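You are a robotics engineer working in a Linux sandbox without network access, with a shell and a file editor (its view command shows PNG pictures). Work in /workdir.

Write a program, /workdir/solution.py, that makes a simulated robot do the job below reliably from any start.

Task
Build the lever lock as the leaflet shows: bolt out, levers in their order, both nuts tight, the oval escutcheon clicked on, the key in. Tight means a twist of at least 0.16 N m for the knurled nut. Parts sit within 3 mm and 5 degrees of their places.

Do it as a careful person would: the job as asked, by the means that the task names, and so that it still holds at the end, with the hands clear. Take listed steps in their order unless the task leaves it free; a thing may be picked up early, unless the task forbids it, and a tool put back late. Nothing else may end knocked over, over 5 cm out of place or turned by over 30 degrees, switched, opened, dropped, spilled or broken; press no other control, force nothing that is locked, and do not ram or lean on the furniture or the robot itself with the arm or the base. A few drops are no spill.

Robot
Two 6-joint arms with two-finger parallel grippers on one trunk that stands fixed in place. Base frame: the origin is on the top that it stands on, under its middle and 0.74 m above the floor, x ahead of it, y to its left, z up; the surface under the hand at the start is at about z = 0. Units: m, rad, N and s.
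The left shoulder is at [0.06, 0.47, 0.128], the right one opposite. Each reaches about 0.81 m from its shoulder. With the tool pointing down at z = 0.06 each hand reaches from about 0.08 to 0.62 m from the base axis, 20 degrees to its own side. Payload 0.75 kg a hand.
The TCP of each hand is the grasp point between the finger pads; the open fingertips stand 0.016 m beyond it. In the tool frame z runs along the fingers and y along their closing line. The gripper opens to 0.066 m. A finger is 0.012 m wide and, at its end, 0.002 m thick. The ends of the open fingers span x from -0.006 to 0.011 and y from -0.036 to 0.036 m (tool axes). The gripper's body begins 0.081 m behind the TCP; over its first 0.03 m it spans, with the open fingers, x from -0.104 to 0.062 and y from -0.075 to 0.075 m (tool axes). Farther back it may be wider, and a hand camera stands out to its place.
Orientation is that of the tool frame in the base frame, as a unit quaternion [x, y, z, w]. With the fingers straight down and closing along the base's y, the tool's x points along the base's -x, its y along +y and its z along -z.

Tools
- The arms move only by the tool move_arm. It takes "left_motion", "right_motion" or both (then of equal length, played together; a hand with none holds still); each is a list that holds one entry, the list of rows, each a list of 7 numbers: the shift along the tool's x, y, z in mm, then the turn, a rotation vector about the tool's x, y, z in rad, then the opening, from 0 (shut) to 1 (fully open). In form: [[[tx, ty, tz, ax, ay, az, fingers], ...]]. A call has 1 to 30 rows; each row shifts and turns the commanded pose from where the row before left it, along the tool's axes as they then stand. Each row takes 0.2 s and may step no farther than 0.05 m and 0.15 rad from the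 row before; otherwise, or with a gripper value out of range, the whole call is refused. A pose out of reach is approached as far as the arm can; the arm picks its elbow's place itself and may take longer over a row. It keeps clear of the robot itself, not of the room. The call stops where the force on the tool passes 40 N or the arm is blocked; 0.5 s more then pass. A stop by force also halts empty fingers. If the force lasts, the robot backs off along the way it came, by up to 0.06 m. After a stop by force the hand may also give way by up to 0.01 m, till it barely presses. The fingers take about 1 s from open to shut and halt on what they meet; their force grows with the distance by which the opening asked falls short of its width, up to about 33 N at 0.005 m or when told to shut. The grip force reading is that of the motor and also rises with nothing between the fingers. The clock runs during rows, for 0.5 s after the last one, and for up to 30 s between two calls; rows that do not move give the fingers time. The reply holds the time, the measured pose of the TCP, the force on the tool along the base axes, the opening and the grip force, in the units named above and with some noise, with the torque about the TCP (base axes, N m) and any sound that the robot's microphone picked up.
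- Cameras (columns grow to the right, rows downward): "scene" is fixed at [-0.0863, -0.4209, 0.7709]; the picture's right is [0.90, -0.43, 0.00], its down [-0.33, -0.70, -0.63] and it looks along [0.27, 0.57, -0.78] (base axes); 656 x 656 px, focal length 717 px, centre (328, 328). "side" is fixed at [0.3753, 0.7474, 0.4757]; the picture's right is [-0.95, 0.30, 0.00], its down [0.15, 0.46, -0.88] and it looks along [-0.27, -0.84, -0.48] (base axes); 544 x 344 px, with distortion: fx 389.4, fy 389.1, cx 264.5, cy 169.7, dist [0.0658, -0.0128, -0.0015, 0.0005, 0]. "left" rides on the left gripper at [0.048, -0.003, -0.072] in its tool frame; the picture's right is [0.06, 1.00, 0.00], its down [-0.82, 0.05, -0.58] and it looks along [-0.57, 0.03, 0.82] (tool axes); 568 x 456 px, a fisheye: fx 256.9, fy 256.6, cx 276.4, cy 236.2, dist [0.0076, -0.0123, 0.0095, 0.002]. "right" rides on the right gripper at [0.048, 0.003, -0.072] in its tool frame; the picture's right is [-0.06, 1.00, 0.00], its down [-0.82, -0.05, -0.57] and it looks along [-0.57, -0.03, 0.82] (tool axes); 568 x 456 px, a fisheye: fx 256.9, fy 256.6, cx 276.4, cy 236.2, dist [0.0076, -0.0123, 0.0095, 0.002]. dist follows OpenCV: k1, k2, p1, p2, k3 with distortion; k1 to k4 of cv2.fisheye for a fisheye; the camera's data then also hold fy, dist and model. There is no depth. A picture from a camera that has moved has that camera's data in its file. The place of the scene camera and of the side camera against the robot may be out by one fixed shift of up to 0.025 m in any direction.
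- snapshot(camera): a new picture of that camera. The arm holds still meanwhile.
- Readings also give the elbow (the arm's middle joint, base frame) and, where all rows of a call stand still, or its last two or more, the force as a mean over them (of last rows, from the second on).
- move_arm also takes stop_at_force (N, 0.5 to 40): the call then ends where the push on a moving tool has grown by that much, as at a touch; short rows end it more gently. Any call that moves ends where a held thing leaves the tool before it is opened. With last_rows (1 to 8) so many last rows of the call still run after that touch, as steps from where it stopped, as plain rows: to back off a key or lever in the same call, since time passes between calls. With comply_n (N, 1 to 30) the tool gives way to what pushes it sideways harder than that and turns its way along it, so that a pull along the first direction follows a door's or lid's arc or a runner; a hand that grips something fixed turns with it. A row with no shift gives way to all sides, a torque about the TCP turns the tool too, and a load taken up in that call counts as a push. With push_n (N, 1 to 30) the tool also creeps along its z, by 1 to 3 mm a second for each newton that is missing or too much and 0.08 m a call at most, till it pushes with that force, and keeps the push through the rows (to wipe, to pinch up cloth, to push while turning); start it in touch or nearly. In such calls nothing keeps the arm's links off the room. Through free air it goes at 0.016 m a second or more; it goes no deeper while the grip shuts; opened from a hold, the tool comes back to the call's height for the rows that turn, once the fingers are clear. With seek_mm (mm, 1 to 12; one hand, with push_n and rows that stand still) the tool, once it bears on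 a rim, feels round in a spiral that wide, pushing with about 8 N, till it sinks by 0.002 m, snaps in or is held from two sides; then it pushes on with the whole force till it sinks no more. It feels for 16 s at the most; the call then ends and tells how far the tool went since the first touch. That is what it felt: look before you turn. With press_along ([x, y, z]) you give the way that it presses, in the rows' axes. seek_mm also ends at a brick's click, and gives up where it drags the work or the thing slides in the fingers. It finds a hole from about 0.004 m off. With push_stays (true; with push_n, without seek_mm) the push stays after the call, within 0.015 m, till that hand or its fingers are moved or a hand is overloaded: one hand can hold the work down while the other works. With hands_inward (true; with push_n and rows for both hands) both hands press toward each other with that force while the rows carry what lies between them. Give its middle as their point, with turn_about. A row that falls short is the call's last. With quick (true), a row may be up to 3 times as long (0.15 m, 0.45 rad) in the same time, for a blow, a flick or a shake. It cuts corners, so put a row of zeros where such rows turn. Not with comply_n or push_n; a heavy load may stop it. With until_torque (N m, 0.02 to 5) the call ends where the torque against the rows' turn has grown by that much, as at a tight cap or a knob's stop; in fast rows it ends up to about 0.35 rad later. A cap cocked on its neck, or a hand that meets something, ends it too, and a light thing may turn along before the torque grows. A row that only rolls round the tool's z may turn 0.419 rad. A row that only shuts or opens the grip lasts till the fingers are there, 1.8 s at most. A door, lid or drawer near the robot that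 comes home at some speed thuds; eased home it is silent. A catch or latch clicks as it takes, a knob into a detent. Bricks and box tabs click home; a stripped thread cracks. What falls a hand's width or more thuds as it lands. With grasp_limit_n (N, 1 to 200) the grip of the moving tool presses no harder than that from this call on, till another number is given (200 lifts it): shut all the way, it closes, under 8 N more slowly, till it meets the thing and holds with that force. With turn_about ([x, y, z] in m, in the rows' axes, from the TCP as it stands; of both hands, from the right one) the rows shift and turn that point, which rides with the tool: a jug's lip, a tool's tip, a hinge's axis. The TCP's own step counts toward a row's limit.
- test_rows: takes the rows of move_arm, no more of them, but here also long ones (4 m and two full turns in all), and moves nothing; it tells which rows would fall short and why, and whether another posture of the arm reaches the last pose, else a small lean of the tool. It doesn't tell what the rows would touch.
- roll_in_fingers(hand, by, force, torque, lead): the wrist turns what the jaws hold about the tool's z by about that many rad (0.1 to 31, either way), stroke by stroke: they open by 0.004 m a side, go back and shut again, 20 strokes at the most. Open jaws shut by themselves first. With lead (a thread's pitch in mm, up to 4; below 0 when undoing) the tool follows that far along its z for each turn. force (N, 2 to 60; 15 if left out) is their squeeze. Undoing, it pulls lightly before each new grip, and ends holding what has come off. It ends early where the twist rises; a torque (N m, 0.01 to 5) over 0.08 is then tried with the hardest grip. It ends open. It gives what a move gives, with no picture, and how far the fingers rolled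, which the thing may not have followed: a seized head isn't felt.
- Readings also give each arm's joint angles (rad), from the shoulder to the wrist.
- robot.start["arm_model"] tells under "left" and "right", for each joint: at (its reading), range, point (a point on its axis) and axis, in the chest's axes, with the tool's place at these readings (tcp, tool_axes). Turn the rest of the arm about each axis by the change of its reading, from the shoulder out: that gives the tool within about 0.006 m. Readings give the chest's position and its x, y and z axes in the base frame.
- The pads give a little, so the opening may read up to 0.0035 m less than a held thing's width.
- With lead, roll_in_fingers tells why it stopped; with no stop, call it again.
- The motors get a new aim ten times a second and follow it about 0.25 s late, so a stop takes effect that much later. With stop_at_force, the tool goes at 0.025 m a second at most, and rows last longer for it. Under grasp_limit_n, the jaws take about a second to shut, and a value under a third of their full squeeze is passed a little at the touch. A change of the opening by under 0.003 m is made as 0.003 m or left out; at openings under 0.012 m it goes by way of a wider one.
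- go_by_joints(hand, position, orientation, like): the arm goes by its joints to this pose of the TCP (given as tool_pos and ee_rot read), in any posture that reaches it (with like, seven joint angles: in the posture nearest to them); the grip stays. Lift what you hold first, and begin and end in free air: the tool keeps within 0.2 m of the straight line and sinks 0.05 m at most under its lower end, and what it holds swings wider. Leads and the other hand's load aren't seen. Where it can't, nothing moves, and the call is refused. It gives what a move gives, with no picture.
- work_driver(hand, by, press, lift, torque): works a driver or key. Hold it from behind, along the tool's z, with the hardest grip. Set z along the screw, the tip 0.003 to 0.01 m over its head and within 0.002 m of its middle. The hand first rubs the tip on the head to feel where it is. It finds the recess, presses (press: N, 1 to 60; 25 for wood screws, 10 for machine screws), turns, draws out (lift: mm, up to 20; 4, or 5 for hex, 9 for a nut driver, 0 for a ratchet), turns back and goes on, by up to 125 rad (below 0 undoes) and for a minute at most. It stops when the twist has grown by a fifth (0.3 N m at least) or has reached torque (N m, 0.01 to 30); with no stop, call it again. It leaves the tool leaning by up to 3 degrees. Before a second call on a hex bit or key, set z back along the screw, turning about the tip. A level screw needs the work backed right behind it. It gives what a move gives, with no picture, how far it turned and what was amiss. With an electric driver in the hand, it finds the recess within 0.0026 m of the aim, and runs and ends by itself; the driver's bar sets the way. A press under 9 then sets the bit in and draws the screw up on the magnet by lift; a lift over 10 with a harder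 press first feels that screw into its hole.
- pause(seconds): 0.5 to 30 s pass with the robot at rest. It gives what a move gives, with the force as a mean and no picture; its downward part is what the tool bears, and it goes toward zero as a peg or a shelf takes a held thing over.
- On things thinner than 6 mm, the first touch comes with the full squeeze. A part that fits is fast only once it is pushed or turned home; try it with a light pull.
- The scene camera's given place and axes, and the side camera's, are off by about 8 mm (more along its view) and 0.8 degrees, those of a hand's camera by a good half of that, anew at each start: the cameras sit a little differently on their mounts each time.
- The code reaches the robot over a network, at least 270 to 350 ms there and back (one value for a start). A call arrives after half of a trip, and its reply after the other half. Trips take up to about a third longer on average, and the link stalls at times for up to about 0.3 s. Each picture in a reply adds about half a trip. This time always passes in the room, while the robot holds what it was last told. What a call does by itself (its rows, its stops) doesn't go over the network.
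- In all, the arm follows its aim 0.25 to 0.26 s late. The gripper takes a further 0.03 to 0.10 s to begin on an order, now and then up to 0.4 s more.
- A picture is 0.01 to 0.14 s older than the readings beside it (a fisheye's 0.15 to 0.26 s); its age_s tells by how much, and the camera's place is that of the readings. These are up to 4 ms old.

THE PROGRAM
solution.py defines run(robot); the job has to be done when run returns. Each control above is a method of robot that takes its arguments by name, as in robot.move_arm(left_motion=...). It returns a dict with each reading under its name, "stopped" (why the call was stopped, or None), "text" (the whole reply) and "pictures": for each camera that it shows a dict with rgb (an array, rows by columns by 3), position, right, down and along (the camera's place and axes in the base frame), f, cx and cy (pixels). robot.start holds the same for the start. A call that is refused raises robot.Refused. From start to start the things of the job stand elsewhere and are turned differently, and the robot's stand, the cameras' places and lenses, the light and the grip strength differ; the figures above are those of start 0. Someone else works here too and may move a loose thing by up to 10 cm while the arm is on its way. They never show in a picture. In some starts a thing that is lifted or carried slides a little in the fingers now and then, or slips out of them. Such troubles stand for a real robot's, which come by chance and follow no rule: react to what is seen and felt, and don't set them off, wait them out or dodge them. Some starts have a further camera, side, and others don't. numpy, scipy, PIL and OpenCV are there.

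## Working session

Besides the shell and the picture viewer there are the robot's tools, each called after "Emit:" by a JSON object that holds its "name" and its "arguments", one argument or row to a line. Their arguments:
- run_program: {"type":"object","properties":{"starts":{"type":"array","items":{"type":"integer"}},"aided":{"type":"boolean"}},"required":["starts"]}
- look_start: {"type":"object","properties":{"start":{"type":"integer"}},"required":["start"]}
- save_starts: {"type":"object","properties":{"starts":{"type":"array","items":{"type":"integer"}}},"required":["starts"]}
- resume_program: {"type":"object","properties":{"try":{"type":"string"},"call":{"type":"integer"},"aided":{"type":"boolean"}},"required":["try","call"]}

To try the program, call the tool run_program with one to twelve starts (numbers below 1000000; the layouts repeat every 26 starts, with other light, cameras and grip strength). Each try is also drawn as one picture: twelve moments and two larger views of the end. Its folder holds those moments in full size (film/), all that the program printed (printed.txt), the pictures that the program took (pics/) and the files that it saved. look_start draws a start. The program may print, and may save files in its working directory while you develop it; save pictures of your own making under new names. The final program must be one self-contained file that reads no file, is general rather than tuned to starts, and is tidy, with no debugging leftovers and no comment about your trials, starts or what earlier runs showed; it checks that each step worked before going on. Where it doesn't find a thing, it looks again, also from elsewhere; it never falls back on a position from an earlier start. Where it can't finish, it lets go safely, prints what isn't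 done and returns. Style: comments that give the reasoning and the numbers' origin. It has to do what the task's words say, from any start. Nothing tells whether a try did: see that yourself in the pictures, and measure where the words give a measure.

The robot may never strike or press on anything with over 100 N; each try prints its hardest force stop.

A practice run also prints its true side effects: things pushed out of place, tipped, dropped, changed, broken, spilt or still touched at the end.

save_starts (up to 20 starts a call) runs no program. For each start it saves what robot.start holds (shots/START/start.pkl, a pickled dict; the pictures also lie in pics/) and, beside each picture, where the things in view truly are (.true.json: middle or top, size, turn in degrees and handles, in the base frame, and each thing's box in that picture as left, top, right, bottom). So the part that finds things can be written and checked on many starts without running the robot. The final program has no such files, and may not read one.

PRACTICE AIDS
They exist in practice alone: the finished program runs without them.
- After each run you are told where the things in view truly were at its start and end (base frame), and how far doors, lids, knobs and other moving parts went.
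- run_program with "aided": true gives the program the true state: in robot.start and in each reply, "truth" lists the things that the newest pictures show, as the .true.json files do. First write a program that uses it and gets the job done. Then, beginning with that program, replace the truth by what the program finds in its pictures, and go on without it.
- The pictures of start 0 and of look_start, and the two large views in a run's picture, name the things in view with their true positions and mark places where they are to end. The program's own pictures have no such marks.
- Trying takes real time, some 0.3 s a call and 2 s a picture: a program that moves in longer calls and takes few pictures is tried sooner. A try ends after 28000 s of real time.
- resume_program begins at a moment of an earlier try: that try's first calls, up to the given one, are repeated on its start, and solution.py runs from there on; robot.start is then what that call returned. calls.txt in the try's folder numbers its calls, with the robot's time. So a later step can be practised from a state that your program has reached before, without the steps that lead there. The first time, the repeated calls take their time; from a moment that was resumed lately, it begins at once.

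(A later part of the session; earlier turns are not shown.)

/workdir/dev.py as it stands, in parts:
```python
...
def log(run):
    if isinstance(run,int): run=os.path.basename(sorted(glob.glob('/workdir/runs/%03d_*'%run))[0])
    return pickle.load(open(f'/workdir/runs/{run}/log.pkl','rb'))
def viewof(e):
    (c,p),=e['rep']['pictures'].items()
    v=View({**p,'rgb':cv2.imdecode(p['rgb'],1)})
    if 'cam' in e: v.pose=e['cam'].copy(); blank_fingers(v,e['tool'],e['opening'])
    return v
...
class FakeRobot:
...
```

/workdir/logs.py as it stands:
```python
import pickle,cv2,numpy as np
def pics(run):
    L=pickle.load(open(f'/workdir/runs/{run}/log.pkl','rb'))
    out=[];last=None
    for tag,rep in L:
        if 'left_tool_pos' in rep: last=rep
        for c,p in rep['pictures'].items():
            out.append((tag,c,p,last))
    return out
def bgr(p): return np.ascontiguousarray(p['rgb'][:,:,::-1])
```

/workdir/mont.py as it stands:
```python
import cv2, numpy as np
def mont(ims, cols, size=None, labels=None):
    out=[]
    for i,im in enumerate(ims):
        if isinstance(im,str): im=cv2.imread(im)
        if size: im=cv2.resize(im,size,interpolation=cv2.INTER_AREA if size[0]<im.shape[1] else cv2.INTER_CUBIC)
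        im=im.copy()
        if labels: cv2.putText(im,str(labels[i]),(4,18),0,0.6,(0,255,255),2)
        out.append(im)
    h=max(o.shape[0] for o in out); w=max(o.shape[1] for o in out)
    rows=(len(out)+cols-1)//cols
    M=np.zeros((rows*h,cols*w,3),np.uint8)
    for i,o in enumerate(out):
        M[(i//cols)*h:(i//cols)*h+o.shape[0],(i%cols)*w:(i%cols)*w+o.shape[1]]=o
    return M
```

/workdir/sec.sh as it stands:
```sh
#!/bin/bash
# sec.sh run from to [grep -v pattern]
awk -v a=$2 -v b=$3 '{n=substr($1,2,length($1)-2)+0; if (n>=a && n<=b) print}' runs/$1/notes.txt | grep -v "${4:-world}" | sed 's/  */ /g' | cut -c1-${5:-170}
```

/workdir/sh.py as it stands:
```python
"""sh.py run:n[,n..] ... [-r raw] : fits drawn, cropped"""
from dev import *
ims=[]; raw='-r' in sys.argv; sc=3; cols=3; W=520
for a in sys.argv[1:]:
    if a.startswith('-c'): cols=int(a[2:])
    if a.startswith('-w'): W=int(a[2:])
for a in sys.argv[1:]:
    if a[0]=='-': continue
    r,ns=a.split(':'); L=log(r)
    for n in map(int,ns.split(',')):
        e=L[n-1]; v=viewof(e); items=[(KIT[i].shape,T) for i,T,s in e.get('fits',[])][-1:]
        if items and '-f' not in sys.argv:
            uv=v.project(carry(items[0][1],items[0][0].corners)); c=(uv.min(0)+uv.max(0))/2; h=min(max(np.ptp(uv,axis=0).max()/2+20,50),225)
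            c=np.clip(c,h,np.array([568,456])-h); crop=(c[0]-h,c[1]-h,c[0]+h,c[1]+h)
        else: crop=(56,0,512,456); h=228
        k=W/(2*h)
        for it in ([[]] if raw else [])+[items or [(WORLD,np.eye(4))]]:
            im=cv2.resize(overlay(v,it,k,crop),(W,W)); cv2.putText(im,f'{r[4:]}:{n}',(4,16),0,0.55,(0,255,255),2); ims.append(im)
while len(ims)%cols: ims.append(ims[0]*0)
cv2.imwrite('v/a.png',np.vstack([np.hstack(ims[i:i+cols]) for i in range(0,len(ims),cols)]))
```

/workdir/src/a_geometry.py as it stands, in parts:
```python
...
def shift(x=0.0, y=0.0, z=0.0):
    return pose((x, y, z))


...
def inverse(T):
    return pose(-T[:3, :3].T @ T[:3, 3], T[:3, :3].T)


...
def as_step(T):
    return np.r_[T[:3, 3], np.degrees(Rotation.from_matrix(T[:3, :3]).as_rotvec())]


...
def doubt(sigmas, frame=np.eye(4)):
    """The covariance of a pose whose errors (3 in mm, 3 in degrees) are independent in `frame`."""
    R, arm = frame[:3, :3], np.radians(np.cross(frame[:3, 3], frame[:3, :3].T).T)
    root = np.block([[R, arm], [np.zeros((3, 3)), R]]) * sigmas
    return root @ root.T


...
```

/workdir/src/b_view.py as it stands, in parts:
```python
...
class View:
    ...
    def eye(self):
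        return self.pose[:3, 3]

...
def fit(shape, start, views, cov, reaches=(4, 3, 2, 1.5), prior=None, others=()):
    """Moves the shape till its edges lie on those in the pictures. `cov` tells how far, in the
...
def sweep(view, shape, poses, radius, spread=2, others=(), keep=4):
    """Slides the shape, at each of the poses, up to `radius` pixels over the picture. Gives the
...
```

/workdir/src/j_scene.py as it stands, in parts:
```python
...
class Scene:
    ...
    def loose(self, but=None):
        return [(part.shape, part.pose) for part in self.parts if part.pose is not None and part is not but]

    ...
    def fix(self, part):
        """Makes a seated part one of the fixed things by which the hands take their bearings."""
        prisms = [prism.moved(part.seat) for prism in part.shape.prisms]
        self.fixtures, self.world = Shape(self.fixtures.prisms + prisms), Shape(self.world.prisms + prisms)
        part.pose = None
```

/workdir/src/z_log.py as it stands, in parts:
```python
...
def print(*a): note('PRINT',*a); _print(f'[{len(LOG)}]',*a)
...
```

View /workdir/v/a.png

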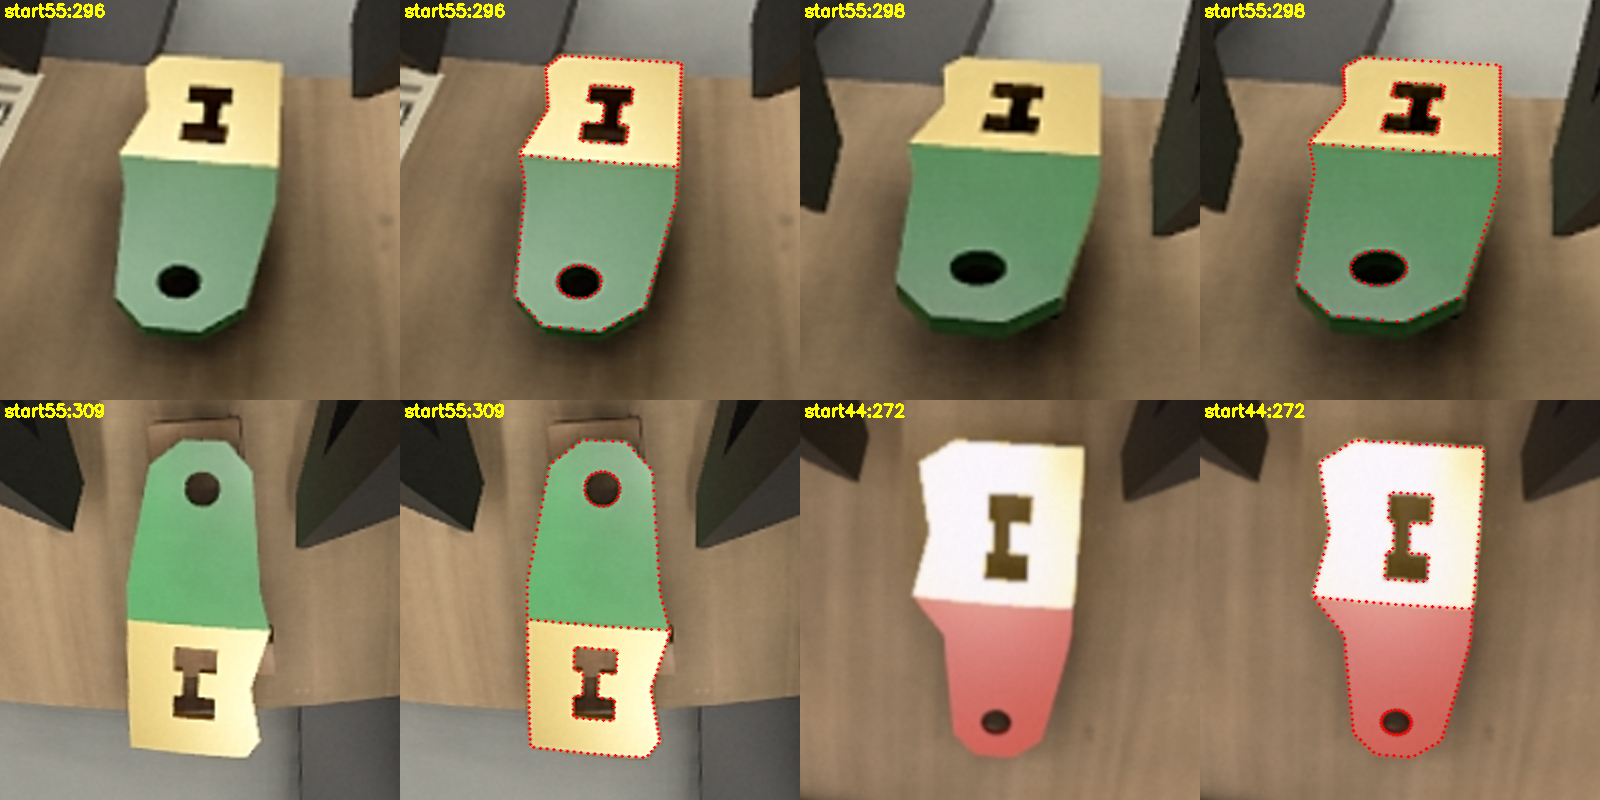

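```bash
cd /workdir && ./sec.sh 021_start27 308 372 'world' 165
```

```text
[308] grip 0 -> 27.6 33.0
[309] move 20.0 miss [ 0.24 -0.92 -0.07] 0.32deg F [1.0, 0.7, -0.5] open 27.6
[310] hand green lever 0.91 n115 d [ 0.57 -0.32 -0.43 -0.9 0.01 -1.63] seat [-104.28 257.32 14.62 -0.39 0.15 -1.85] 
[310] -- lead_in
[311] move 277.7 miss [-0.49 1.14 -2.38] 0.86deg F [-2.0, 4.0, -1.2] open 27.6
[312] hand green lever 0.79 n115 d [ 0.03 0. 0.05 -0.17 0.08 0.1 ] seat [ 0.03 0.95 22.08 0.81 -0.1 0.06] 
[313] move 2.5 miss [ 1.31 0.78 -2.97] 0.31deg F [1.1, -2.6, 0.0] open 27.6
[314] move 3.3 miss [ 0.49 0.07 -1.76] 0.14deg F [0.7, -1.7, 0.0] open 27.6
[315] move 1.8 miss [-0.94 1.86 -4.32] 0.54deg F [0.4, -2.4, 0.8] open 27.6
[316] hand green lever 0.75 n114 d [ 0.19 -0.03 -0.06 0.09 -0.64 -0.09] seat [-0.87 2.05 15.82 -0.19 0.41 0.07] 
[317] move 4.8 miss [0. 0.6 1.07] 0.48deg F [0.5, 0.3, 0.1] open 27.6
[318] move 1.2 miss [ 1.4 -0.36 0.96] 0.25deg F [0.3, -0.5, -0.1] open 27.6
[319] move 1.7 miss [ 0.58 -0.98 0.98] 0.30deg F [1.1, -1.4, 0.3] open 27.6
[320] move 1.5 miss [-0.92 1.09 -1.69] 0.36deg F [-1.2, 2.6, -0.4] open 27.6
[321] hand green lever 0.75 n115 d [ 0.16 -0.06 -0.41 -0.01 0.32 -0.13] seat [-1.31 1.43 17.9 0.52 0.4 -0.06] 
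[322] move 2.6 miss [ 1.25 0.91 -0.98] 0.36deg F [1.3, -3.4, -0.5] open 27.6
[323] move 1.8 miss [ 0.04 1.08 -2.19] 0.36deg F [-0.7, 2.7, -1.2] open 27.6
[324] move 2.4 miss [-0.37 0.18 -1.87] 0.22deg F [0.1, -3.1, -0.6] open 27.6
[325] move 1.9 miss [-0.27 -0.41 -0.05] 0.09deg F [1.0, -2.6, 0.3] open 27.6
[326] hand green lever 0.73 n114 d [-0.28 0.15 0.66 0.14 -0.37 0.18] seat [ 0.02 -0.95 20.1 -0.31 0.11 0.22] 
[327] move 10.6 miss [-0.16 -0.11 2.89] 0.19deg F [-1.5, 2.3, 0.4] open 27.6
[328] hand green lever 0.77 n110 d [ 0.04 0.02 0.13 -0.05 -0.33 -0.1 ] seat [ 0.03 -0.25 12.87 -0.49 0.04 0.06] 
[328] -- wiggle
[330] STOPPED move_arm stopped in row 16 (left hand): the held thing left the tool; the commanded pose is now the measured one
[330] move 4.2 miss [ 3.62 -0.23 3.76] 1.22deg F [-1.2, -0.1, 0.0] open 0.0
[331] move 4.3 miss [-0.31 0.49 -1.45] 0.16deg F [0.8, -1.8, -0.9] open 0.0
[331] PRINT Trouble: the green lever slipped out of the fingers
[331] -- put_away
[332] grip 4.0 -> 4.0 0.0
[333] move 31.6 miss [ 0.16 1.98 -3.19] 0.62deg F [-0.5, 1.2, -0.3] open 4.0
[333] -- put_away
[333] -- find
[334] move 17.3 miss [ 0.69 -0.87 1.56] 0.29deg F [-0.2, -0.9, -1.2] open 66.0
[335] examine green lever at [ 22. -20. 19.] 1 [(1.18, 0), (1.17, 0), (0.73, 0), (0.68, 0)] 
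[335] inspect green lever True [20. -8.1 17.1] y3 t0
[335] take None
[335] PRINT Trouble: no way to take the green lever
[335] -- put_away
[336] grip 70.0 -> 66.0 0.1
[337] move 5.0 miss [-0.62 1.32 -0.38] 0.18deg F [0.5, -0.3, -0.9] open 66.0
[337] -- put_away
[337] -- find
[338] move 6.6 miss [-0.75 -0.89 1.64] 0.52deg F [0.8, -1.9, 0.0] open 66.0
[339] examine green lever at [ 21. -21. 18.] 1 [(1.21, 0), (0.79, 0), (0.72, 0), (0.66, 0)] 
[339] inspect green lever True [20. -8.1 16.9] y3 t0
[339] take None
[339] PRINT Trouble: no way to take the green lever
[339] -- put_away
[340] grip 70.0 -> 66.0 0.2
[341] move 5.0 miss [ 0.29 0.25 -0.4 ] 0.21deg F [0.4, -0.7, -1.0] open 66.0
[341] -- put_away
[341] -- find
[342] move 6.3 miss [-1.47 0.83 2.82] 0.19deg F [-1.2, 1.7, -0.3] open 66.0
[343] examine green lever at [ 21. -21. 18.] 1 [(0.98, 0), (0.8, 0), (0.72, 0), (0.61, 0)] 
[343] inspect green lever True [21.2 -8.2 17.6] y0 t0
[343] take left 9.0 lean 0 [ -0.3 60.65 16.36 -127.28 127.28 0. ] 38.6 None 0.1s
[343] -- pick
[344] move 26.5 miss [ 1.15 -0.48 0.33] 0.36deg F [1.5, -1.3, 0.4] open 39.0
[345] track green lever 0.69 n177 d [ 0.13 0.01 -0.46 0.09 -0.14 3. ] 
[345] rating 0.79
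[346] move 34.1 miss [-0.62 1.48 -0.35] 0.42deg F [-0.3, 1.2, -0.2] open 39.0
[347] track green lever 0.73 n176 d [-0.12 0.13 -0.17 -0.26 -0.14 -0.09] 
[348] move 11.2 miss [ 0.22 -1.34 -0.24] 0.23deg F [0.5, -2.8, -0.1] open 39.0
[349] move 1.4 miss [ 0.12 -0.64 -0.17] 0.10deg F [0.7, -1.0, -1.1] open 39.0
[350] grip 0 -> 27.4 33.4
[351] move 20.0 miss [ 0.21 -0.1 -1.21] 0.15deg F [1.3, -0.3, -1.0] open 27.4
[352] hand green lever 0.72 n175 d [ 0.13 -0.02 0.26 0.01 0.16 0.04] seat [-0.17 -0.26 18.56 0.16 -0.01 3.07] 
[352] -- lead_in
[353] move 3.6 miss [-0.49 1.57 -0.4 ] 0.40deg F [0.2, 0.1, -1.6] open 27.4
[354] move 1.7 miss [1.02 0.27 0.17] 0.13deg F [0.1, 0.3, -0.4] open 27.4
[355] move 1.1 miss [-0.31 -0.15 0.26] 0.15deg F [0.3, -0.3, -1.1] open 27.4
[356] hand green lever 0.73 n175 d [ 0. -0.06 -0.07 -0.17 -0.04 0.04] seat [-0.1 0.01 20.15 -0.01 -0.26 -0.03] 
[357] move 10.1 miss [-0.24 -0.41 1.51] 0.17deg F [0.6, 0.8, -0.1] open 27.4
[358] hand green lever 0.76 n172 d [ 0.74 -0.08 0.06 -0.25 -2.74 0.13] seat [ 0.07 -0.66 14.62 -2.86 -0.39 0.22] 
[358] -- wiggle
[361] STOPPED move_arm stopped in row 8 (left hand): the held thing left the tool; the commanded pose is now the measured one
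[361] move 4.4 miss [0.43 0.49 1.94] 0.29deg F [0.1, -0.9, -0.3] open 0.0
[362] move 2.6 miss [-0.27 1.16 -1.31] 0.37deg F [-0.7, 1.6, -0.2] open 0.0
[362] PRINT Trouble: the green lever slipped out of the fingers
[362] -- put_away
[363] grip 4.0 -> 4.0 0.0
[364] move 28.6 miss [-0.38 2.15 -1.92] 0.30deg F [0.0, -0.3, 0.0] open 4.0
[364] -- put_away
[364] -- find
[365] move 29.3 miss [ 0.14 1.04 -0.7 ] 0.43deg F [-0.8, 1.3, -1.5] open 66.0
[366] examine green lever at [ 22. -20. 19.] 1 [(1.17, 0), (0.7, 0), (0.69, 0), (0.56, 0)] 
[366] inspect green lever True [21.1 -8.1 17.1] y1 t0
[366] take None
[366] PRINT Trouble: no way to take the green lever
[366] -- put_away
[367] grip 70.0 -> 66.0 0.0
[368] move 5.0 miss [ 0.49 -0.26 -1.17] 0.04deg F [0.6, 0.9, -1.0] open 66.0
[368] -- put_away
[368] -- find
[369] move 4.0 miss [-0.37 0.63 -0.98] 0.26deg F [-0.2, 0.4, -1.1] open 66.0
[370] examine green lever at [ 22. -21. 18.] 1 [(1.21, 0), (0.77, 0), (0.68, 0), (0.66, 0)] 
[370] inspect green lever True [21.1 -8.2 17.1] y1 t0
[370] take None
[370] PRINT Trouble: no way to take the green lever
[370] -- put_away
[371] grip 70.0 -> 66.0 0.2
[372] move 5.0 miss [ 0.38 -0.64 0.77] 0.25deg F [1.2, 0.1, -0.1] open 66.0
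[372] -- put_away
[372] ===== purple lever 1447 s
[372] take left 7.0 lean 0 [ -1.8 60.65 14.2 -127.28 127.28 0. ] 47.6 None 0.4s
[372] -- pick
```

```bash
cd /workdir && ./sec.sh 021_start27 400 440 'world' 165 | head -50
```

```text
[400] grip 66.0 -> 66.0 0.2
[400] -- check_seat
[401] track purple lever 0.72 n185 d [ 0.05 0.3 -0.42 -0.05 -0.3 0.13] 
[401] ===== cap 1520 s
[401] take left 7.1 lean 0 [-19.65 7.9 21. 180. -0. -0. ] 56 None 0.1s
[401] -- pick
[404] move 174.4 miss [ 0.42 1.41 -0.87] 0.61deg F [-1.0, 4.0, -1.0] open 56.0
[405] track cap 0.74 n447 d [ 0.47 -0.53 0.34 -0.26 -0.03 0.14] 
[405] rating 0.83
[406] move 31.8 miss [ 1.11 -1.16 -0.1 ] 0.19deg F [-0.8, 1.3, 0.6] open 56.0
[407] track cap 0.73 n422 d [-0.16 0.18 -0.19 -0.27 0.16 0.06] 
[408] move 12.1 miss [ 0.47 -0.07 0.04] 0.27deg F [0.6, -1.6, -1.1] open 56.0
[409] grip 0 -> 39.2 32.8
[410] move 20.0 miss [-0.42 1.56 -9.39] 0.92deg F [0.8, -3.5, -2.4] open 39.2
[411] hand cap 0.73 n382 d [ 0.34 0.02 0.22 0.38 0.22 -0.24] seat [ -5.34 -148.13 -11.81 0.61 0.45 0.07] 
[411] -- lead_in
[412] STOPPED move_arm stopped in row 8 (left hand): the held thing left the tool; the commanded pose is now the measured one
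[412] move 103.8 miss [ -0.75 -14.26 5.98] 0.49deg F [-0.1, 0.2, -0.4] open 0.0
[412] PRINT Trouble: the left hand was stopped on its way
[412] -- put_away
[413] grip 4.0 -> 4.0 0.0
[414] move 5.0 miss [ 0.3 0.23 -0.92] 0.27deg F [0.3, -2.3, 0.2] open 4.0
[414] -- put_away
[414] -- find
[415] move 14.0 miss [-0.09 0.76 0.09] 0.26deg F [-0.9, 0.2, 0.6] open 65.6
[416] examine cap at [ -1. -64. 3.] 1 [(0.32, 0), (-0.1, 0), (-0.1, 0), (-0.79, 0)] 
[418] move 11.6 miss [-0.16 0.48 -2.68] 0.39deg F [-0.1, 0.8, 0.1] open 65.6
[419] examine cap at [ -1. -64. 3.] 2 [(0.23, 0), (0.17, 0), (-0.23, 0), (-0.81, 0)] 
[419] inspect cap False [ -0.8 -64.4 8. ] y-0 t0
[420] move 90.6 miss [ 1.66 -0.53 -4.03] 0.55deg F [0.3, -0.5, 0.2] open 65.6
[423] move 11.1 miss [-1.73 -0.45 0.97] 0.25deg F [1.0, -3.4, 1.0] open 65.6
[426] move 14.0 miss [-0.29 1.11 0.67] 0.29deg F [-0.3, 2.1, -1.5] open 65.6
[427] examine cap at [ -18. -112. 6.] 3 [(0.68, 8), (0.33, 2), (-0.45, 0)] 
[427] search cap [ -3.6 -113.8 16. ] y-0 t8
[428] move 95.7 miss [ 1.22 -0.52 2.28] 0.24deg F [-0.7, 0.5, 0.0] open 65.6
[429] examine cap at [ -4. -113. 11.] 1 [(0.25, 0), (0.08, 1), (-0.35, 1)] 
[431] move 10.6 miss [-1.4 -0.98 1.99] 0.25deg F [-0.5, 4.0, -0.7] open 65.6
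[432] examine cap at [ -4. -113. 11.] 2 [(0.29, 1), (0.04, 0), (-0.04, 4)] 
[432] inspect cap False [ -3.6 -113.8 16. ] y-0 t8
[432] examine cap at [ -18. -112. 6.] 3 [(0.68, 8), (0.33, 2), (-0.45, 0)] 
[432] examine cap at [-18. -98. 6.] 3 [(0.99, 10), (0.25, 1), (-0.03, 0)] 
[432] examine cap at [-106. -136. 6.] 3 [(0.17, 16), (0.16, 19), (0.13, 0), (0.12, 19)] 
[432] examine cap at [24. 14. 6.] 3 [(0.49, 1), (0.46, 1), (0.46, 1), (0.46, 0)] 
[432] search cap None
[434] move 494.4 miss [-2.02 0.65 -4.88] 1.61deg F [-2.0, -0.2, -0.8] open 65.6
[435] move 315.3 miss [ 0.46 0.07 -2.4 ] 0.76deg F [-1.7, -1.4, -0.5] open 65.6
[437] move 116.9 miss [-0.26 -0.09 -0.39] 0.41deg F [0.3, 1.0, -0.2] open 65.6
[439] move 199.3 miss [ 1.38 -0.09 -1.86] 0.89deg F [1.2, 1.3, -0.1] open 65.6
```

```bash
cd /workdir && ./sec.sh 021_start55 350 384 'world' 165 | tail -42; ./sec.sh 021_start33 44 62 'world' 165
```

```text
[350] move 2.5 miss [-0.49 0.4 -2.13] 0.65deg F [-1.0, 0.9, -2.0] open 30.2
[351] hand purple lever 0.87 n150 SLID d [ 1.96 -0.28 -0.44 -1.55 -8.97 0.44] seat [-0.2 0.96 13.85 -8.42 -1.23 0.34] | err [-3. -0.8 0.7] yaw 0.3 tilt 8.5/9
[351] -- wiggle
[354] move 3.5 miss [ 0.94 -0.97 -0.94] 0.10deg F [0.7, -1.1, -0.9] open 30.2
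[355] move 6.8 miss [ 0.04 -0.56 -2.51] 0.80deg F [-0.4, -0.4, 0.5] open 30.2
[356] hand purple lever 0.86 n137 SLID d [ 2.81 -0.4 -0.39 -1.61 -13.14 0.66] seat [ 0.32 0.45 17.28 -12.47 -1.29 0.45] | err [-3.5 0.5 0.3] yaw 0.4 tilt 12.5/13
[357] move 0.2 miss [-0.11 1. -0.03] 0.28deg F [-2.2, 2.2, -1.8] open 30.2
[358] hand purple lever 0.87 n140 d [-0.01 -0.04 -0.05 -0.04 -0.03 0.08] seat [ 0.27 1.52 17.4 -12.25 -1.4 0.43] | err [-3.6 0.6 0.6] yaw 0.4 tilt 12.3/12
[359] move 17.5 miss [ 2.41 -0.12 -0.14] 0.24deg F [0.0, 2.5, 0.0] open 30.2
[360] hand purple lever 0.77 n140 d [-0.03 -0.01 0.02 -0.03 -0.02 0.05] seat [ 2.35 -0.27 22.03 0. -0.25 -0.01] | err [-3.3 0.2 -0.2] yaw 1.0 tilt 0.2/0
[361] move 5.1 miss [ 0.98 -0.17 1.02] 0.06deg F [-1.1, 0.4, 0.1] open 30.2
[362] move 1.4 miss [ 0.97 -0.38 -0.36] 0.20deg F [0.9, -0.7, 0.1] open 30.2
[363] move 1.1 miss [-1.24 -0.09 -0.39] 0.22deg F [-0.8, 1.5, -0.9] open 30.2
[364] move 1.3 miss [-0.03 -0.39 -0.37] 0.11deg F [0.2, 0.3, 0.1] open 30.2
[365] hand purple lever 0.77 n140 d [ 0. -0. -0.32 0.16 -0.41 0.02] seat [-0.03 -0.33 17.3 -0.4 0.04 0.02] | err [-2.7 0.1 -0.1] yaw 1.0 tilt 0.4/0
[366] move 9.4 miss [-0.17 0.68 1.2 ] 0.13deg F [-1.5, 2.8, -0.2] open 30.2
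[367] hand purple lever 0.87 n136 SLID d [ 1. -0.1 -0.13 -0.36 -4.62 0.09] seat [ 0.17 0.65 13.54 -4.76 -0.29 0.25] | err [-2.6 0.1 0.1] yaw 0.2 tilt 4.8/5
[367] -- wiggle
[370] move 3.6 miss [ 0.64 0.07 -1.26] 0.20deg F [0.2, -2.3, 0.1] open 30.0
[371] move 3.3 miss [-0.27 0.61 -2.4 ] 0.27deg F [-1.1, 1.0, -0.6] open 30.0
[372] hand purple lever 0.81 n124 SLID d [ 2.07 -0.3 -0.27 -1.15 -9.8 0.82] seat [ 0.4 1.25 14.94 -9.72 -1.09 0.86] | err [-2.6 0.5 0.2] yaw 0.9 tilt 9.8/10
[372] -- wiggle
[376] move 4.1 miss [-0.89 -0.48 0.34] 0.19deg F [-0.7, -0.1, 0.3] open 30.0
[377] move 5.0 miss [-0.16 -0.55 -2.49] 0.49deg F [-0.3, 0.3, -0.3] open 30.0
[378] hand purple lever 0.42 n66 SLID d [ 2.34 0.29 -0.69 0.43 -19.47 1.07] seat [ 2.77 0.6 23.07 -18.98 0.11 2.82] | err [-2.2 -0.1 3.3] yaw 2.8 tilt 19.0/12
[379] move 5.6 miss [-0.01 -0.1 3.37] 0.05deg F [0.2, 0.6, 3.5] open 30.0
[380] hand purple lever 0.53 n86 SLID d [-0.24 -0.45 1.43 -0.09 6.27 0.82] seat [ 2.28 -0.99 16.05 -12.72 -0.75 2.63] | err [-2.5 -1. 1. ] yaw 2.6 tilt 12.7/12
[380] PRINT Trouble: the purple lever cannot be seated as it is held
[380] -- put_away
[381] move 22.1 miss [-0.18 -0.62 -6.04] 0.66deg F [1.3, -1.8, -1.6] open 30.0
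[382] hand purple lever 0.64 n94 d [ 0.22 -0.32 -0.31 -0.72 0.46 0.33] seat [ 3.49 -1.27 31.23 -11.93 -0.95 2.16] | err [-3.1 -1.2 0.5] yaw 2.2 tilt 12.0/12
[382] -- set_down
[382] PRINT Trouble: no clear way for the left hand
[382] -- put_away
[383] move 6.1 miss [ 0.27 -0.37 -2.14] 0.26deg F [0.7, -0.1, -0.2] open 30.0
[384] hand purple lever 0.66 n95 d [-0.04 0. 0.06 -0.13 0.06 0.01] seat [ 4.27 -1.73 34.9 -11.65 -1.14 1.98] | err [-2.2 -0.6 1.3] yaw 2.0 tilt 11.7/11
[384] -- set_down
[384] PRINT Trouble: no clear way for the left hand
[384] -- put_away
[44] move 1.2 miss [-0.86 0.26 0.6 ] 0.27deg F [-0.6, 1.1, 3.0] open 42.8
[45] move 1.1 miss [-0.15 -0.43 0.38] 0.14deg F [-1.7, 1.8, 5.9] open 42.8
[46] hand spring comb 0.66 n140 d [-0.31 0.03 0.27 0. 1.67 -0.08] seat [-1.1 -0.45 19.26 0. 1.7 -0.17] | err [-4.1 -0.5 -0.2] yaw -0.2 tilt 1.7/0
[47] move 10.4 miss [ 1.55 -2.72 8.55] 1.05deg F [-2.8, 1.1, 15.7] open 42.8
[48] hand spring comb 0.50 n108 d [-0.33 -0.03 0.5 -0.11 2.83 0.32] seat [ 0.83 -3.06 17.85 -0.65 2.18 -0.04] | err [-4.1 0. -1.7] yaw -0.0 tilt 2.3/1
[48] -- wiggle
[51] move 7.4 miss [ 1.17 -2.57 4.05] 0.93deg F [-1.1, 0.2, 7.8] open 42.8
[52] move 8.8 miss [ 1.22 -2.23 8.25] 1.04deg F [-1.5, 2.4, 13.3] open 42.8
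[53] hand spring comb 0.57 n107 d [ 0.45 -0.16 0.37 -0.04 -1.14 0.24] seat [ 1.57 -2.75 17.78 -0.76 -1.79 0.03] | err [-3. -1.6 -1.7] yaw 0.0 tilt 1.9/2
[53] -- wiggle
[56] move 6.8 miss [ 2.63 -1.51 4.18] 1.11deg F [-0.9, -0.5, 12.0] open 42.8
[57] move 8.5 miss [ 2.03 -0.45 8.16] 0.88deg F [-3.4, 7.7, 16.8] open 42.8
[58] hand spring comb 0.56 n107 d [ 0.31 0.1 -0.07 -0.02 -0.12 -0.14] seat [ 2.09 -0.63 17.15 -0.55 -0.77 -0.32] | err [-3.3 -1.5 -2.4] yaw -0.3 tilt 0.9/0
[59] move 1.9 miss [ 0.71 -0.5 -1.65] 0.16deg F [0.8, -0.4, 3.0] open 42.8
[60] hand spring comb 0.69 n107 d [ 0.54 0.23 0.17 0.03 -0.88 -0.25] seat [ 2.72 -0.95 17.57 -0.61 -1.79 -0.62] | err [-2.8 -0.8 -1.9] yaw -0.6 tilt 1.9/1
[60] PRINT Trouble: the spring comb cannot be seated as it is held
[60] -- put_away
[61] move 22.8 miss [-1.37 2.75 -7.87] 1.21deg F [-1.2, 1.6, -1.9] open 42.8
[62] move 8.4 miss [-1.15 0.92 -2.56] 0.56deg F [-0.4, 0.0, -1.1] open 42.8
```

```bash
cd /workdir && ./sec.sh 021_start33 17 43 'examine\|search' 165 | cut -c1-165; python3 sh.py 021_start33:29,31,46,53 -r -c4 -w400
```

```text
[17] move 201.6 miss [ 0.32 3.35 -0.81] 0.99deg F [0.8, -1.1, -0.1] open 66.0
[18] world 0.75 n482 jump [-1.08 1.26 -0.22 -0.26 0.34 -0.14]
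[18] ===== spring comb 204 s
[18] -- find
[19] move 342.1 miss [-0.55 1.99 -4.2 ] 0.92deg F [-2.2, 3.5, -1.0] open 66.0
[20] world 0.81 n93 jump [-1.16 -0.25 -1.65 0.15 -0.32 0.14]
[20] inspect spring comb True [170.7 -51.6 -1.7] y124 t0
[20] take left 8.9 lean 0 [ -5.75 -0. 29. 180. -0. -0. ] 60 None 0.5s
[20] -- pick
[21] move 9.5 miss [ 0.07 -1.21 -0.43] 0.28deg F [-2.4, 0.8, -0.8] open 60.0
[22] world 0.50 n50 jump [ 0.57 0.61 -0.43 -0.01 0.09 -0.03]
[22] track spring comb 0.78 n162 d [-0.34 0.17 1.86 -0.11 0.24 -0.38] | err [ 0.7 -0.9 2.2] yaw -0.4 tilt 0.3/0
[22] rating 0.96
[23] move 31.1 miss [-1.13 -0.22 1.67] 0.17deg F [0.5, 0.5, 0.1] open 60.0
[24] world 0.41 n33 jump [ 0.21 -0.19 0.18 0.03 0.05 -0.04]
[24] track spring comb 0.64 n165 d [ 1.46 0.78 0.55 -0.06 -0.16 0.27] | err [-0.7 -0.2 2.7] yaw -0.1 tilt 0.2/0
[25] move 13.0 miss [ 0.71 -0.74 -1.01] 0.18deg F [-1.0, -0.2, 0.4] open 60.0
[26] move 1.4 miss [ 0.91 -0.24 -1.22] 0.29deg F [1.9, -2.9, 0.3] open 60.0
[27] move 1.5 miss [-1.59 0.34 -3.21] 0.47deg F [-0.6, 0.4, -1.0] open 60.0
[28] move 3.6 miss [ 0.1 0.95 -1.61] 0.33deg F [-2.0, 1.4, -1.6] open 60.0
[29] grip 0 -> 42.8 29.7
[30] move 20.0 miss [-0.1 0.03 -7.18] 0.78deg F [0.8, -2.3, -0.2] open 42.8
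[31] world 0.48 n33 jump [ 0.15 -0.31 0.15 0.03 0.05 0.01]
[31] hand spring comb 0.56 n140 d [-0.87 -0.06 -0.06 0.09 2.8 -0.14] seat [126.94 -41.44 0.85 -2.31 1.26 123.63] | err [-0.5 -0.1 2.3] yaw -0.4 tilt 2.1/1
[31] -- lead_in
[33] move 144.8 miss [1.66 0.22 4.61] 0.88deg F [1.0, -1.9, 0.0] open 42.8
[34] hand spring comb 0.62 n141 d [-0.1 0.15 -0.1 0.02 -0.27 -0.21] seat [ 2.28 0.23 28.64 -0.29 -1.07 -0.01] | err [-3.2 -0.7 2.1] yaw -0.0 tilt 1.1/3
[35] move 9.7 miss [-0.44 1.14 3.13] 0.43deg F [-0.2, 1.0, 2.5] open 42.8
[36] move 3.4 miss [-0.34 0.05 3.23] 0.30deg F [-0.8, 1.6, 2.2] open 42.8
[37] move 3.2 miss [ 0.06 -0.45 3.13] 0.33deg F [-2.3, 2.2, 1.9] open 42.8
[38] move 3.2 miss [ 0.77 -1.45 3.13] 0.36deg F [-1.5, 1.9, 7.0] open 42.8
[39] hand spring comb 0.59 n140 d [-0. 0.04 -0. -0.08 0.17 0.09] seat [ 0.69 -1.53 22.11 -0.28 0.15 0.13] | err [-2.5 0.5 2.6] yaw 0.1 tilt 0.3/2
[40] move 3.5 miss [ 1.18 -2.3 3.02] 0.52deg F [-1.1, 0.4, 11.6] open 42.8
[41] move 4.0 miss [ 1.18 -2.79 3.01] 0.88deg F [0.4, 0.1, 8.3] open 42.8
[42] world 0.40 n473 jump [-1.08 -0.34 2.93 0.36 -0.2 -0.13]
[42] hand spring comb 0.71 n114 d [ 0.34 -0.12 -0.13 0.09 -2.51 0.15] seat [ 1.37 -2.72 19.18 -0.24 -2.94 -0.08] | err [-3.4 0.3 -0.3] yaw -0.1 tilt 2.9/3
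[43] move 2.6 miss [-0.15 -1.13 0.38] 0.33deg F [0.6, -0.8, 3.7] open 42.8Traceback (most recent call last):
  File "/workdir/sh.py", line 11, in <module>
    e=L[n-1]; v=viewof(e); items=[(KIT[i].shape,T) for i,T,s in e.get('fits',[])][-1:]
                ~~~~~~^^^
  File "/workdir/dev.py", line 133, in viewof
    (c,p),=e['rep']['pictures'].items()
    ^^^^^^
ValueError: not enough values to unpack (expected 1, got 0)
```

```bash
cd /workdir && cat > s18.py <<'E'
from dev import *
import time
def scene_views(run):
    L=log(run); s=int(run.split('start')[1]); sc=Scene(FakeRobot(s)); fixed=False
    for n,e in enumerate(L,1):
        if 'cam' not in e: continue
        for p,T in zip(sc.parts,e['parts']): p.pose=None if T is None else T.copy()
        if not fixed and e['tag'] in('nut','escutcheon','key'): sc.fix(sc.parts[9]); fixed=True
        sc.leaflet=e['leaflet']
        yield n,e,sc
if __name__=='__main__':
  for run in sys.argv[1:]:
    S=[]
    for n,e,sc in scene_views(run):
        v=viewof(e); oth=sc.loose()
        f0=fit(sc.world,np.eye(4),[v],doubt((.1,.1,.1,.05,.05,.05)),(1.5,),others=oth)
        S.append((f0.count,f0.support))
        if f0.support<0.6 and f0.count>40:
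            cov=doubt((4,4,4,1,1,1),e['tool']); t=time.time()
            starts=[T for _,T in sweep(v,sc.world,[shift(z=z) for z in(-4,0,4)],16,others=oth,keep=3)]
            f=max((fit(sc.world,T,[v],cov,(4,3,2,1.5),np.eye(4),oth) for T in starts),key=lambda f:f.support)
            d=as_step(inverse(e['tool'])@inverse(f.pose)@e['tool'])
            if f.support>f0.support+0.08: print(run,n,e['tag'],f'n{f0.count:.0f} {f0.support:.2f}->{f.support:.2f}',d,f'{time.time()-t:.1f}s',flush=True)
    S=np.array(S)
    print(run,len(S),[(lo,np.round(np.percentile(S[(S[:,0]>=lo)&(S[:,0]<hi),1],[5,25,50]),2)) for lo,hi in((10,40),(40,100),(100,250),(250,2000))],flush=True)
E
(python3 s18.py 021_start33 021_start55 021_start44 > o1 2>&1 &) ; python3 s18.py 021_start39 021_start51 > o2 2>&1; sleep 20; cat o1 o2 | cut -c1-200 | head -90
```

```text
021_start33 34 spring comb n494 0.27->0.67 [ 1.7   0.04  3.47  0.51 -0.16 -0.04] 0.3s
021_start33 39 spring comb n478 0.28->0.64 [ 1.83  0.11  3.19  0.41 -0.11 -0.07] 0.3s
021_start33 42 spring comb n472 0.41->0.67 [ 2.99 -0.17 -0.28  0.1   0.25 -0.04] 0.3s
021_start33 46 spring comb n470 0.41->0.66 [ 3.1  -0.19 -0.45  0.15  0.23  0.  ] 0.3s
021_start33 48 spring comb n450 0.38->0.65 [ 3.14 -0.34  0.07  0.19  0.21 -0.04] 0.3s
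021_start33 53 spring comb n453 0.32->0.67 [ 2.6  -0.84  0.27  0.18  0.21 -0.  ] 0.3s
021_start33 58 spring comb n443 0.30->0.65 [ 2.29 -0.97  0.14  0.22  0.24 -0.03] 0.3s
021_start33 60 spring comb n442 0.29->0.65 [ 2.27 -0.92  0.29  0.18  0.23 -0.09] 0.2s
021_start33 63 spring comb n559 0.33->0.71 [ 2.32 -0.93  0.71  0.08  0.1   0.04] 0.3s
021_start33 99 spring comb n390 0.39->0.74 [ 2.73 -0.14 -1.47  0.34 -0.17 -0.07] 0.2s
021_start33 110 spring comb n494 0.53->0.73 [-0.83 -0.94  2.97  0.37 -0.14  0.02] 0.3s
021_start33 115 spring comb n470 0.48->0.68 [-0.53 -0.85  2.36  0.28 -0.04 -0.11] 0.2s
021_start33 117 spring comb n451 0.47->0.66 [-0.48  0.07  2.14  0.3  -0.16  0.14] 0.3s
021_start33 119 spring comb n447 0.47->0.64 [-0.41  0.33  1.82  0.23 -0.06  0.14] 0.2s
021_start33 124 spring comb n446 0.46->0.65 [-0.22  0.57  1.5   0.29 -0.17 -0.06] 0.2s
021_start33 221 red lever n395 0.48->0.68 [-0.97 -0.48  2.45  0.35 -0.38  0.17] 0.3s
021_start33 223 red lever n382 0.48->0.72 [-0.82 -0.46  2.38  0.39 -0.28  0.08] 0.3s
021_start33 225 red lever n377 0.50->0.72 [-1.23 -0.51  2.08  0.42 -0.32  0.08] 0.2s
021_start33 231 red lever n350 0.50->0.72 [-1.48 -0.51  2.08  0.51 -0.28  0.09] 0.2s
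021_start33 233 red lever n339 0.51->0.69 [-1.75 -0.7   2.03  0.3  -0.27  0.17] 0.2s
021_start33 235 red lever n316 0.47->0.70 [-1.75 -0.76  1.82  0.32 -0.18  0.2 ] 0.2s
021_start33 284 blue lever n375 0.49->0.73 [-0.74 -0.19  2.32  0.51 -0.26  0.02] 0.3s
021_start33 289 blue lever n408 0.47->0.70 [-1.09 -0.31  2.24  0.48 -0.36 -0.02] 0.3s
021_start33 291 blue lever n391 0.49->0.71 [-1.09 -0.32  2.25  0.52 -0.34  0.02] 0.3s
021_start33 293 blue lever n375 0.48->0.71 [-1.28 -0.39  2.02  0.58 -0.32  0.12] 0.3s
021_start33 298 blue lever n373 0.47->0.71 [-1.22 -0.42  2.02  0.52 -0.34  0.05] 0.2s
021_start33 300 blue lever n344 0.48->0.69 [-1.42 -0.55  1.79  0.51 -0.32  0.19] 0.2s
021_start33 302 blue lever n345 0.48->0.69 [-1.4  -0.6   1.66  0.54 -0.32  0.28] 0.3s
021_start33 306 blue lever n651 0.50->0.72 [-1.07  0.11  1.68  0.49 -0.32 -0.15] 0.3s
021_start33 342 green lever n371 0.55->0.67 [-0.7   0.45  0.16  0.23  0.55 -0.01] 0.2s
021_start33 413 cap n53 0.36->0.71 [-1.62  0.43  0.74  0.12  0.06  0.02] 0.4s
021_start33 186 [(10, array([0.39, 0.43, 0.45])), (40, array([0.5 , 0.57, 0.69])), (100, array([0.59, 0.62, 0.63])), (250, array([0.39, 0.53, 0.61]))]
021_start55 17  n270 0.52->0.86 [-5.23  0.27 -0.85  0.31  0.35  0.29] 0.2s
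021_start55 70 ward block n176 0.58->0.84 [-2.31 -1.27 -0.41  0.45  1.05 -0.12] 0.3s
021_start55 73 ward block n420 0.58->0.72 [ 2.48 -1.2  -0.13  0.13  0.09 -0.01] 0.3s
021_start55 79 ward block n274 0.51->0.61 [ 2.83  0.89 -3.2   1.5   0.11  0.23] 0.2s
021_start55 116 bolt n205 0.52->0.63 [-0.59  1.45  1.55  0.46  0.48 -0.08] 0.2s
021_start55 118 bolt n122 0.52->0.66 [-0.17  0.33  1.29 -0.41  0.3  -0.12] 0.2s
021_start55 122 bolt n120 0.54->0.65 [-0.38 -0.25  0.52 -0.35  0.34 -0.15] 0.2s
021_start55 317 green lever n187 0.18->0.48 [-4.52  0.69 -7.46  0.28 -2.68  0.22] 0.2s
021_start55 321 green lever n175 0.20->0.63 [-4.27  3.77 -4.04 -0.71 -1.1   0.62] 0.2s
021_start55 325 green lever n186 0.18->0.52 [-2.75  3.86 -7.29  0.17 -2.85  0.21] 0.2s
021_start55 329 green lever n174 0.18->0.62 [-3.88  3.62 -6.57 -0.63 -1.75  0.48] 0.2s
021_start55 334 purple lever n69 0.28->0.72 [-0.3  -5.53 -0.59  0.4   0.38  0.55] 0.2s
021_start55 336 purple lever n48 0.29->0.64 [-0.36 -5.12 -0.75  0.52  0.43  0.61] 0.2s
021_start55 340 purple lever n53 0.29->0.65 [-0.26 -5.   -0.67  0.44  0.29  0.5 ] 0.2s
021_start55 342 purple lever n353 0.43->0.72 [-0.33 -2.83 -0.19  0.37  0.27  0.24] 0.3s
021_start55 344 purple lever n357 0.42->0.72 [-0.32 -2.91 -0.21  0.33  0.22  0.21] 0.3s
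021_start55 346 purple lever n338 0.42->0.65 [ 0.03 -2.95 -0.23  0.35  0.18  0.2 ] 0.3s
021_start55 351 purple lever n341 0.39->0.48 [-1.39 -0.5   1.87  0.58 -0.22  0.26] 0.3s
021_start55 358 purple lever n300 0.41->0.53 [-0.35 -1.82 -0.23  0.91 -0.19  0.29] 0.3s
021_start55 360 purple lever n309 0.45->0.71 [-0.63 -2.42 -0.56  0.57  0.18 -0.15] 0.3s
021_start55 365 purple lever n326 0.43->0.52 [-0.79 -1.24  2.88 -0.25 -0.27  0.56] 0.3s
021_start55 367 purple lever n302 0.42->0.54 [-0.75 -2.81 -0.59  0.54  0.96  0.44] 0.3s
021_start55 372 purple lever n297 0.42->0.51 [-0.64 -2.63 -1.03  0.67  1.21  0.48] 0.3s
021_start55 382 purple lever n269 0.31->0.61 [-0.46 -3.22 -0.05  0.6  -0.19  0.28] 0.3s
021_start55 384 purple lever n276 0.31->0.64 [-1.4  -2.85  0.54  0.54  0.05 -0.07] 0.3s
021_start55 386 purple lever n273 0.35->0.58 [-0.6  -3.19 -0.08  0.66 -0.37  0.47] 0.3s
021_start55 388 purple lever n274 0.37->0.69 [-0.93 -2.54 -0.34  0.46 -0.1  -0.12] 0.2s
021_start55 390 purple lever n271 0.35->0.66 [-1.12 -2.74  0.06  0.54  0.06 -0.14] 0.2s
021_start55 392 purple lever n275 0.38->0.67 [-1.11 -2.63  0.15  0.51  0.03 -0.11] 0.2s
021_start55 125 [(10, array([0.82, 0.83, 0.85])), (40, array([0.29, 0.73, 0.79])), (100, array([0.18, 0.36, 0.55])), (250, array([0.35, 0.65, 0.72]))]
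021_start44 17  n330 0.48->0.77 [-5.02 -1.57 -2.17 -0.22 -0.54 -0.17] 0.2s
021_start44 19  n529 0.21->0.77 [-5.4   2.81 -3.08 -0.58 -0.01 -0.33] 0.2s
021_start44 24 spring comb n179 0.41->0.73 [-2.45  2.82  0.76  0.24  0.23  0.18] 0.2s
021_start44 27 spring comb n317 0.40->0.55 [ 1.84 -0.65  1.09 -0.01  0.   -0.28] 0.2s
021_start44 32 spring comb n536 0.45->0.68 [ 1.79  0.67  0.07  0.76 -0.26 -0.38] 0.3s
021_start44 43 spring comb n230 0.46->0.55 [ 3.69 -2.72  0.24 -0.54 -0.74  0.53] 0.3s
021_start44 101 ward block n340 0.52->0.74 [-1.97 -2.78  0.22 -0.01  0.36  0.07] 0.2s
021_start44 155 bolt n173 0.54->0.67 [-0.13  1.62 -0.17  0.51  0.14  0.15] 0.2s
021_start44 164 bolt n396 0.49->0.72 [-0.   -2.51 -0.34  0.45  0.04  0.01] 0.2s
021_start44 169 bolt n389 0.48->0.72 [ 0.07 -2.64 -0.35  0.5   0.09  0.07] 0.2s
021_start44 171 bolt n383 0.48->0.77 [ 0.08 -2.77 -0.42  0.49  0.03  0.1 ] 0.2s
021_start44 176 bolt n379 0.47->0.76 [ 0.02 -2.57 -0.57  0.63  0.06 -0.04] 0.2s
021_start44 181 bolt n363 0.48->0.76 [ 0.08 -2.5  -0.76  0.81  0.06  0.  ] 0.2s
021_start44 183 bolt n365 0.48->0.75 [ 0.03 -2.29 -0.8   0.94  0.1  -0.04] 0.2s
021_start44 185 bolt n358 0.47->0.75 [-0.04 -2.27 -0.85  0.95  0.09 -0.07] 0.2s
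021_start44 187 bolt n354 0.46->0.76 [ 0.01 -2.41 -0.83  0.86  0.03 -0.04] 0.2s
021_start44 192 bolt n372 0.44->0.75 [-0.11 -2.31 -0.73  0.91  0.12 -0.06] 0.2s
021_start44 197 bolt n363 0.42->0.70 [-0.09 -2.33 -0.81  0.98  0.06 -0.06] 0.2s
021_start44 199 bolt n367 0.42->0.71 [-0.09 -2.34 -0.77  0.92  0.12 -0.1 ] 0.2s
021_start44 204 bolt n362 0.41->0.69 [-0.08 -2.46 -0.69  0.87  0.07 -0.09] 0.2s
021_start44 206 bolt n354 0.40->0.70 [-0.   -2.68 -0.69  0.86  0.1   0.02] 0.2s
021_start44 211 bolt n341 0.38->0.68 [ 0.04 -2.54 -0.61  0.81  0.17  0.01] 0.2s
021_start44 216 bolt n424 0.46->0.69 [ 0.03 -2.44 -0.65  0.7   0.05 -0.02] 0.2s
021_start44 218 bolt n762 0.50->0.72 [-0.08 -2.27 -0.33  0.51  0.03 -0.05] 0.2s
021_start44 221 bolt n758 0.49->0.79 [-3.06 -0.04 -0.08 -0.04  0.05 -0.02] 0.3s
021_start44 225 bolt n757 0.49->0.79 [-2.99 -0.08 -0.07 -0.05  0.    0.01] 0.2s
021_start44 228 bolt n695 0.50->0.73 [-0.27  1.95 -0.73 -0.83  0.33 -0.07] 0.2s
021_start44 233 bolt n455 0.50->0.69 [ 2.84 -0.1   0.03 -0.03  0.1  -0.07] 0.2s
```

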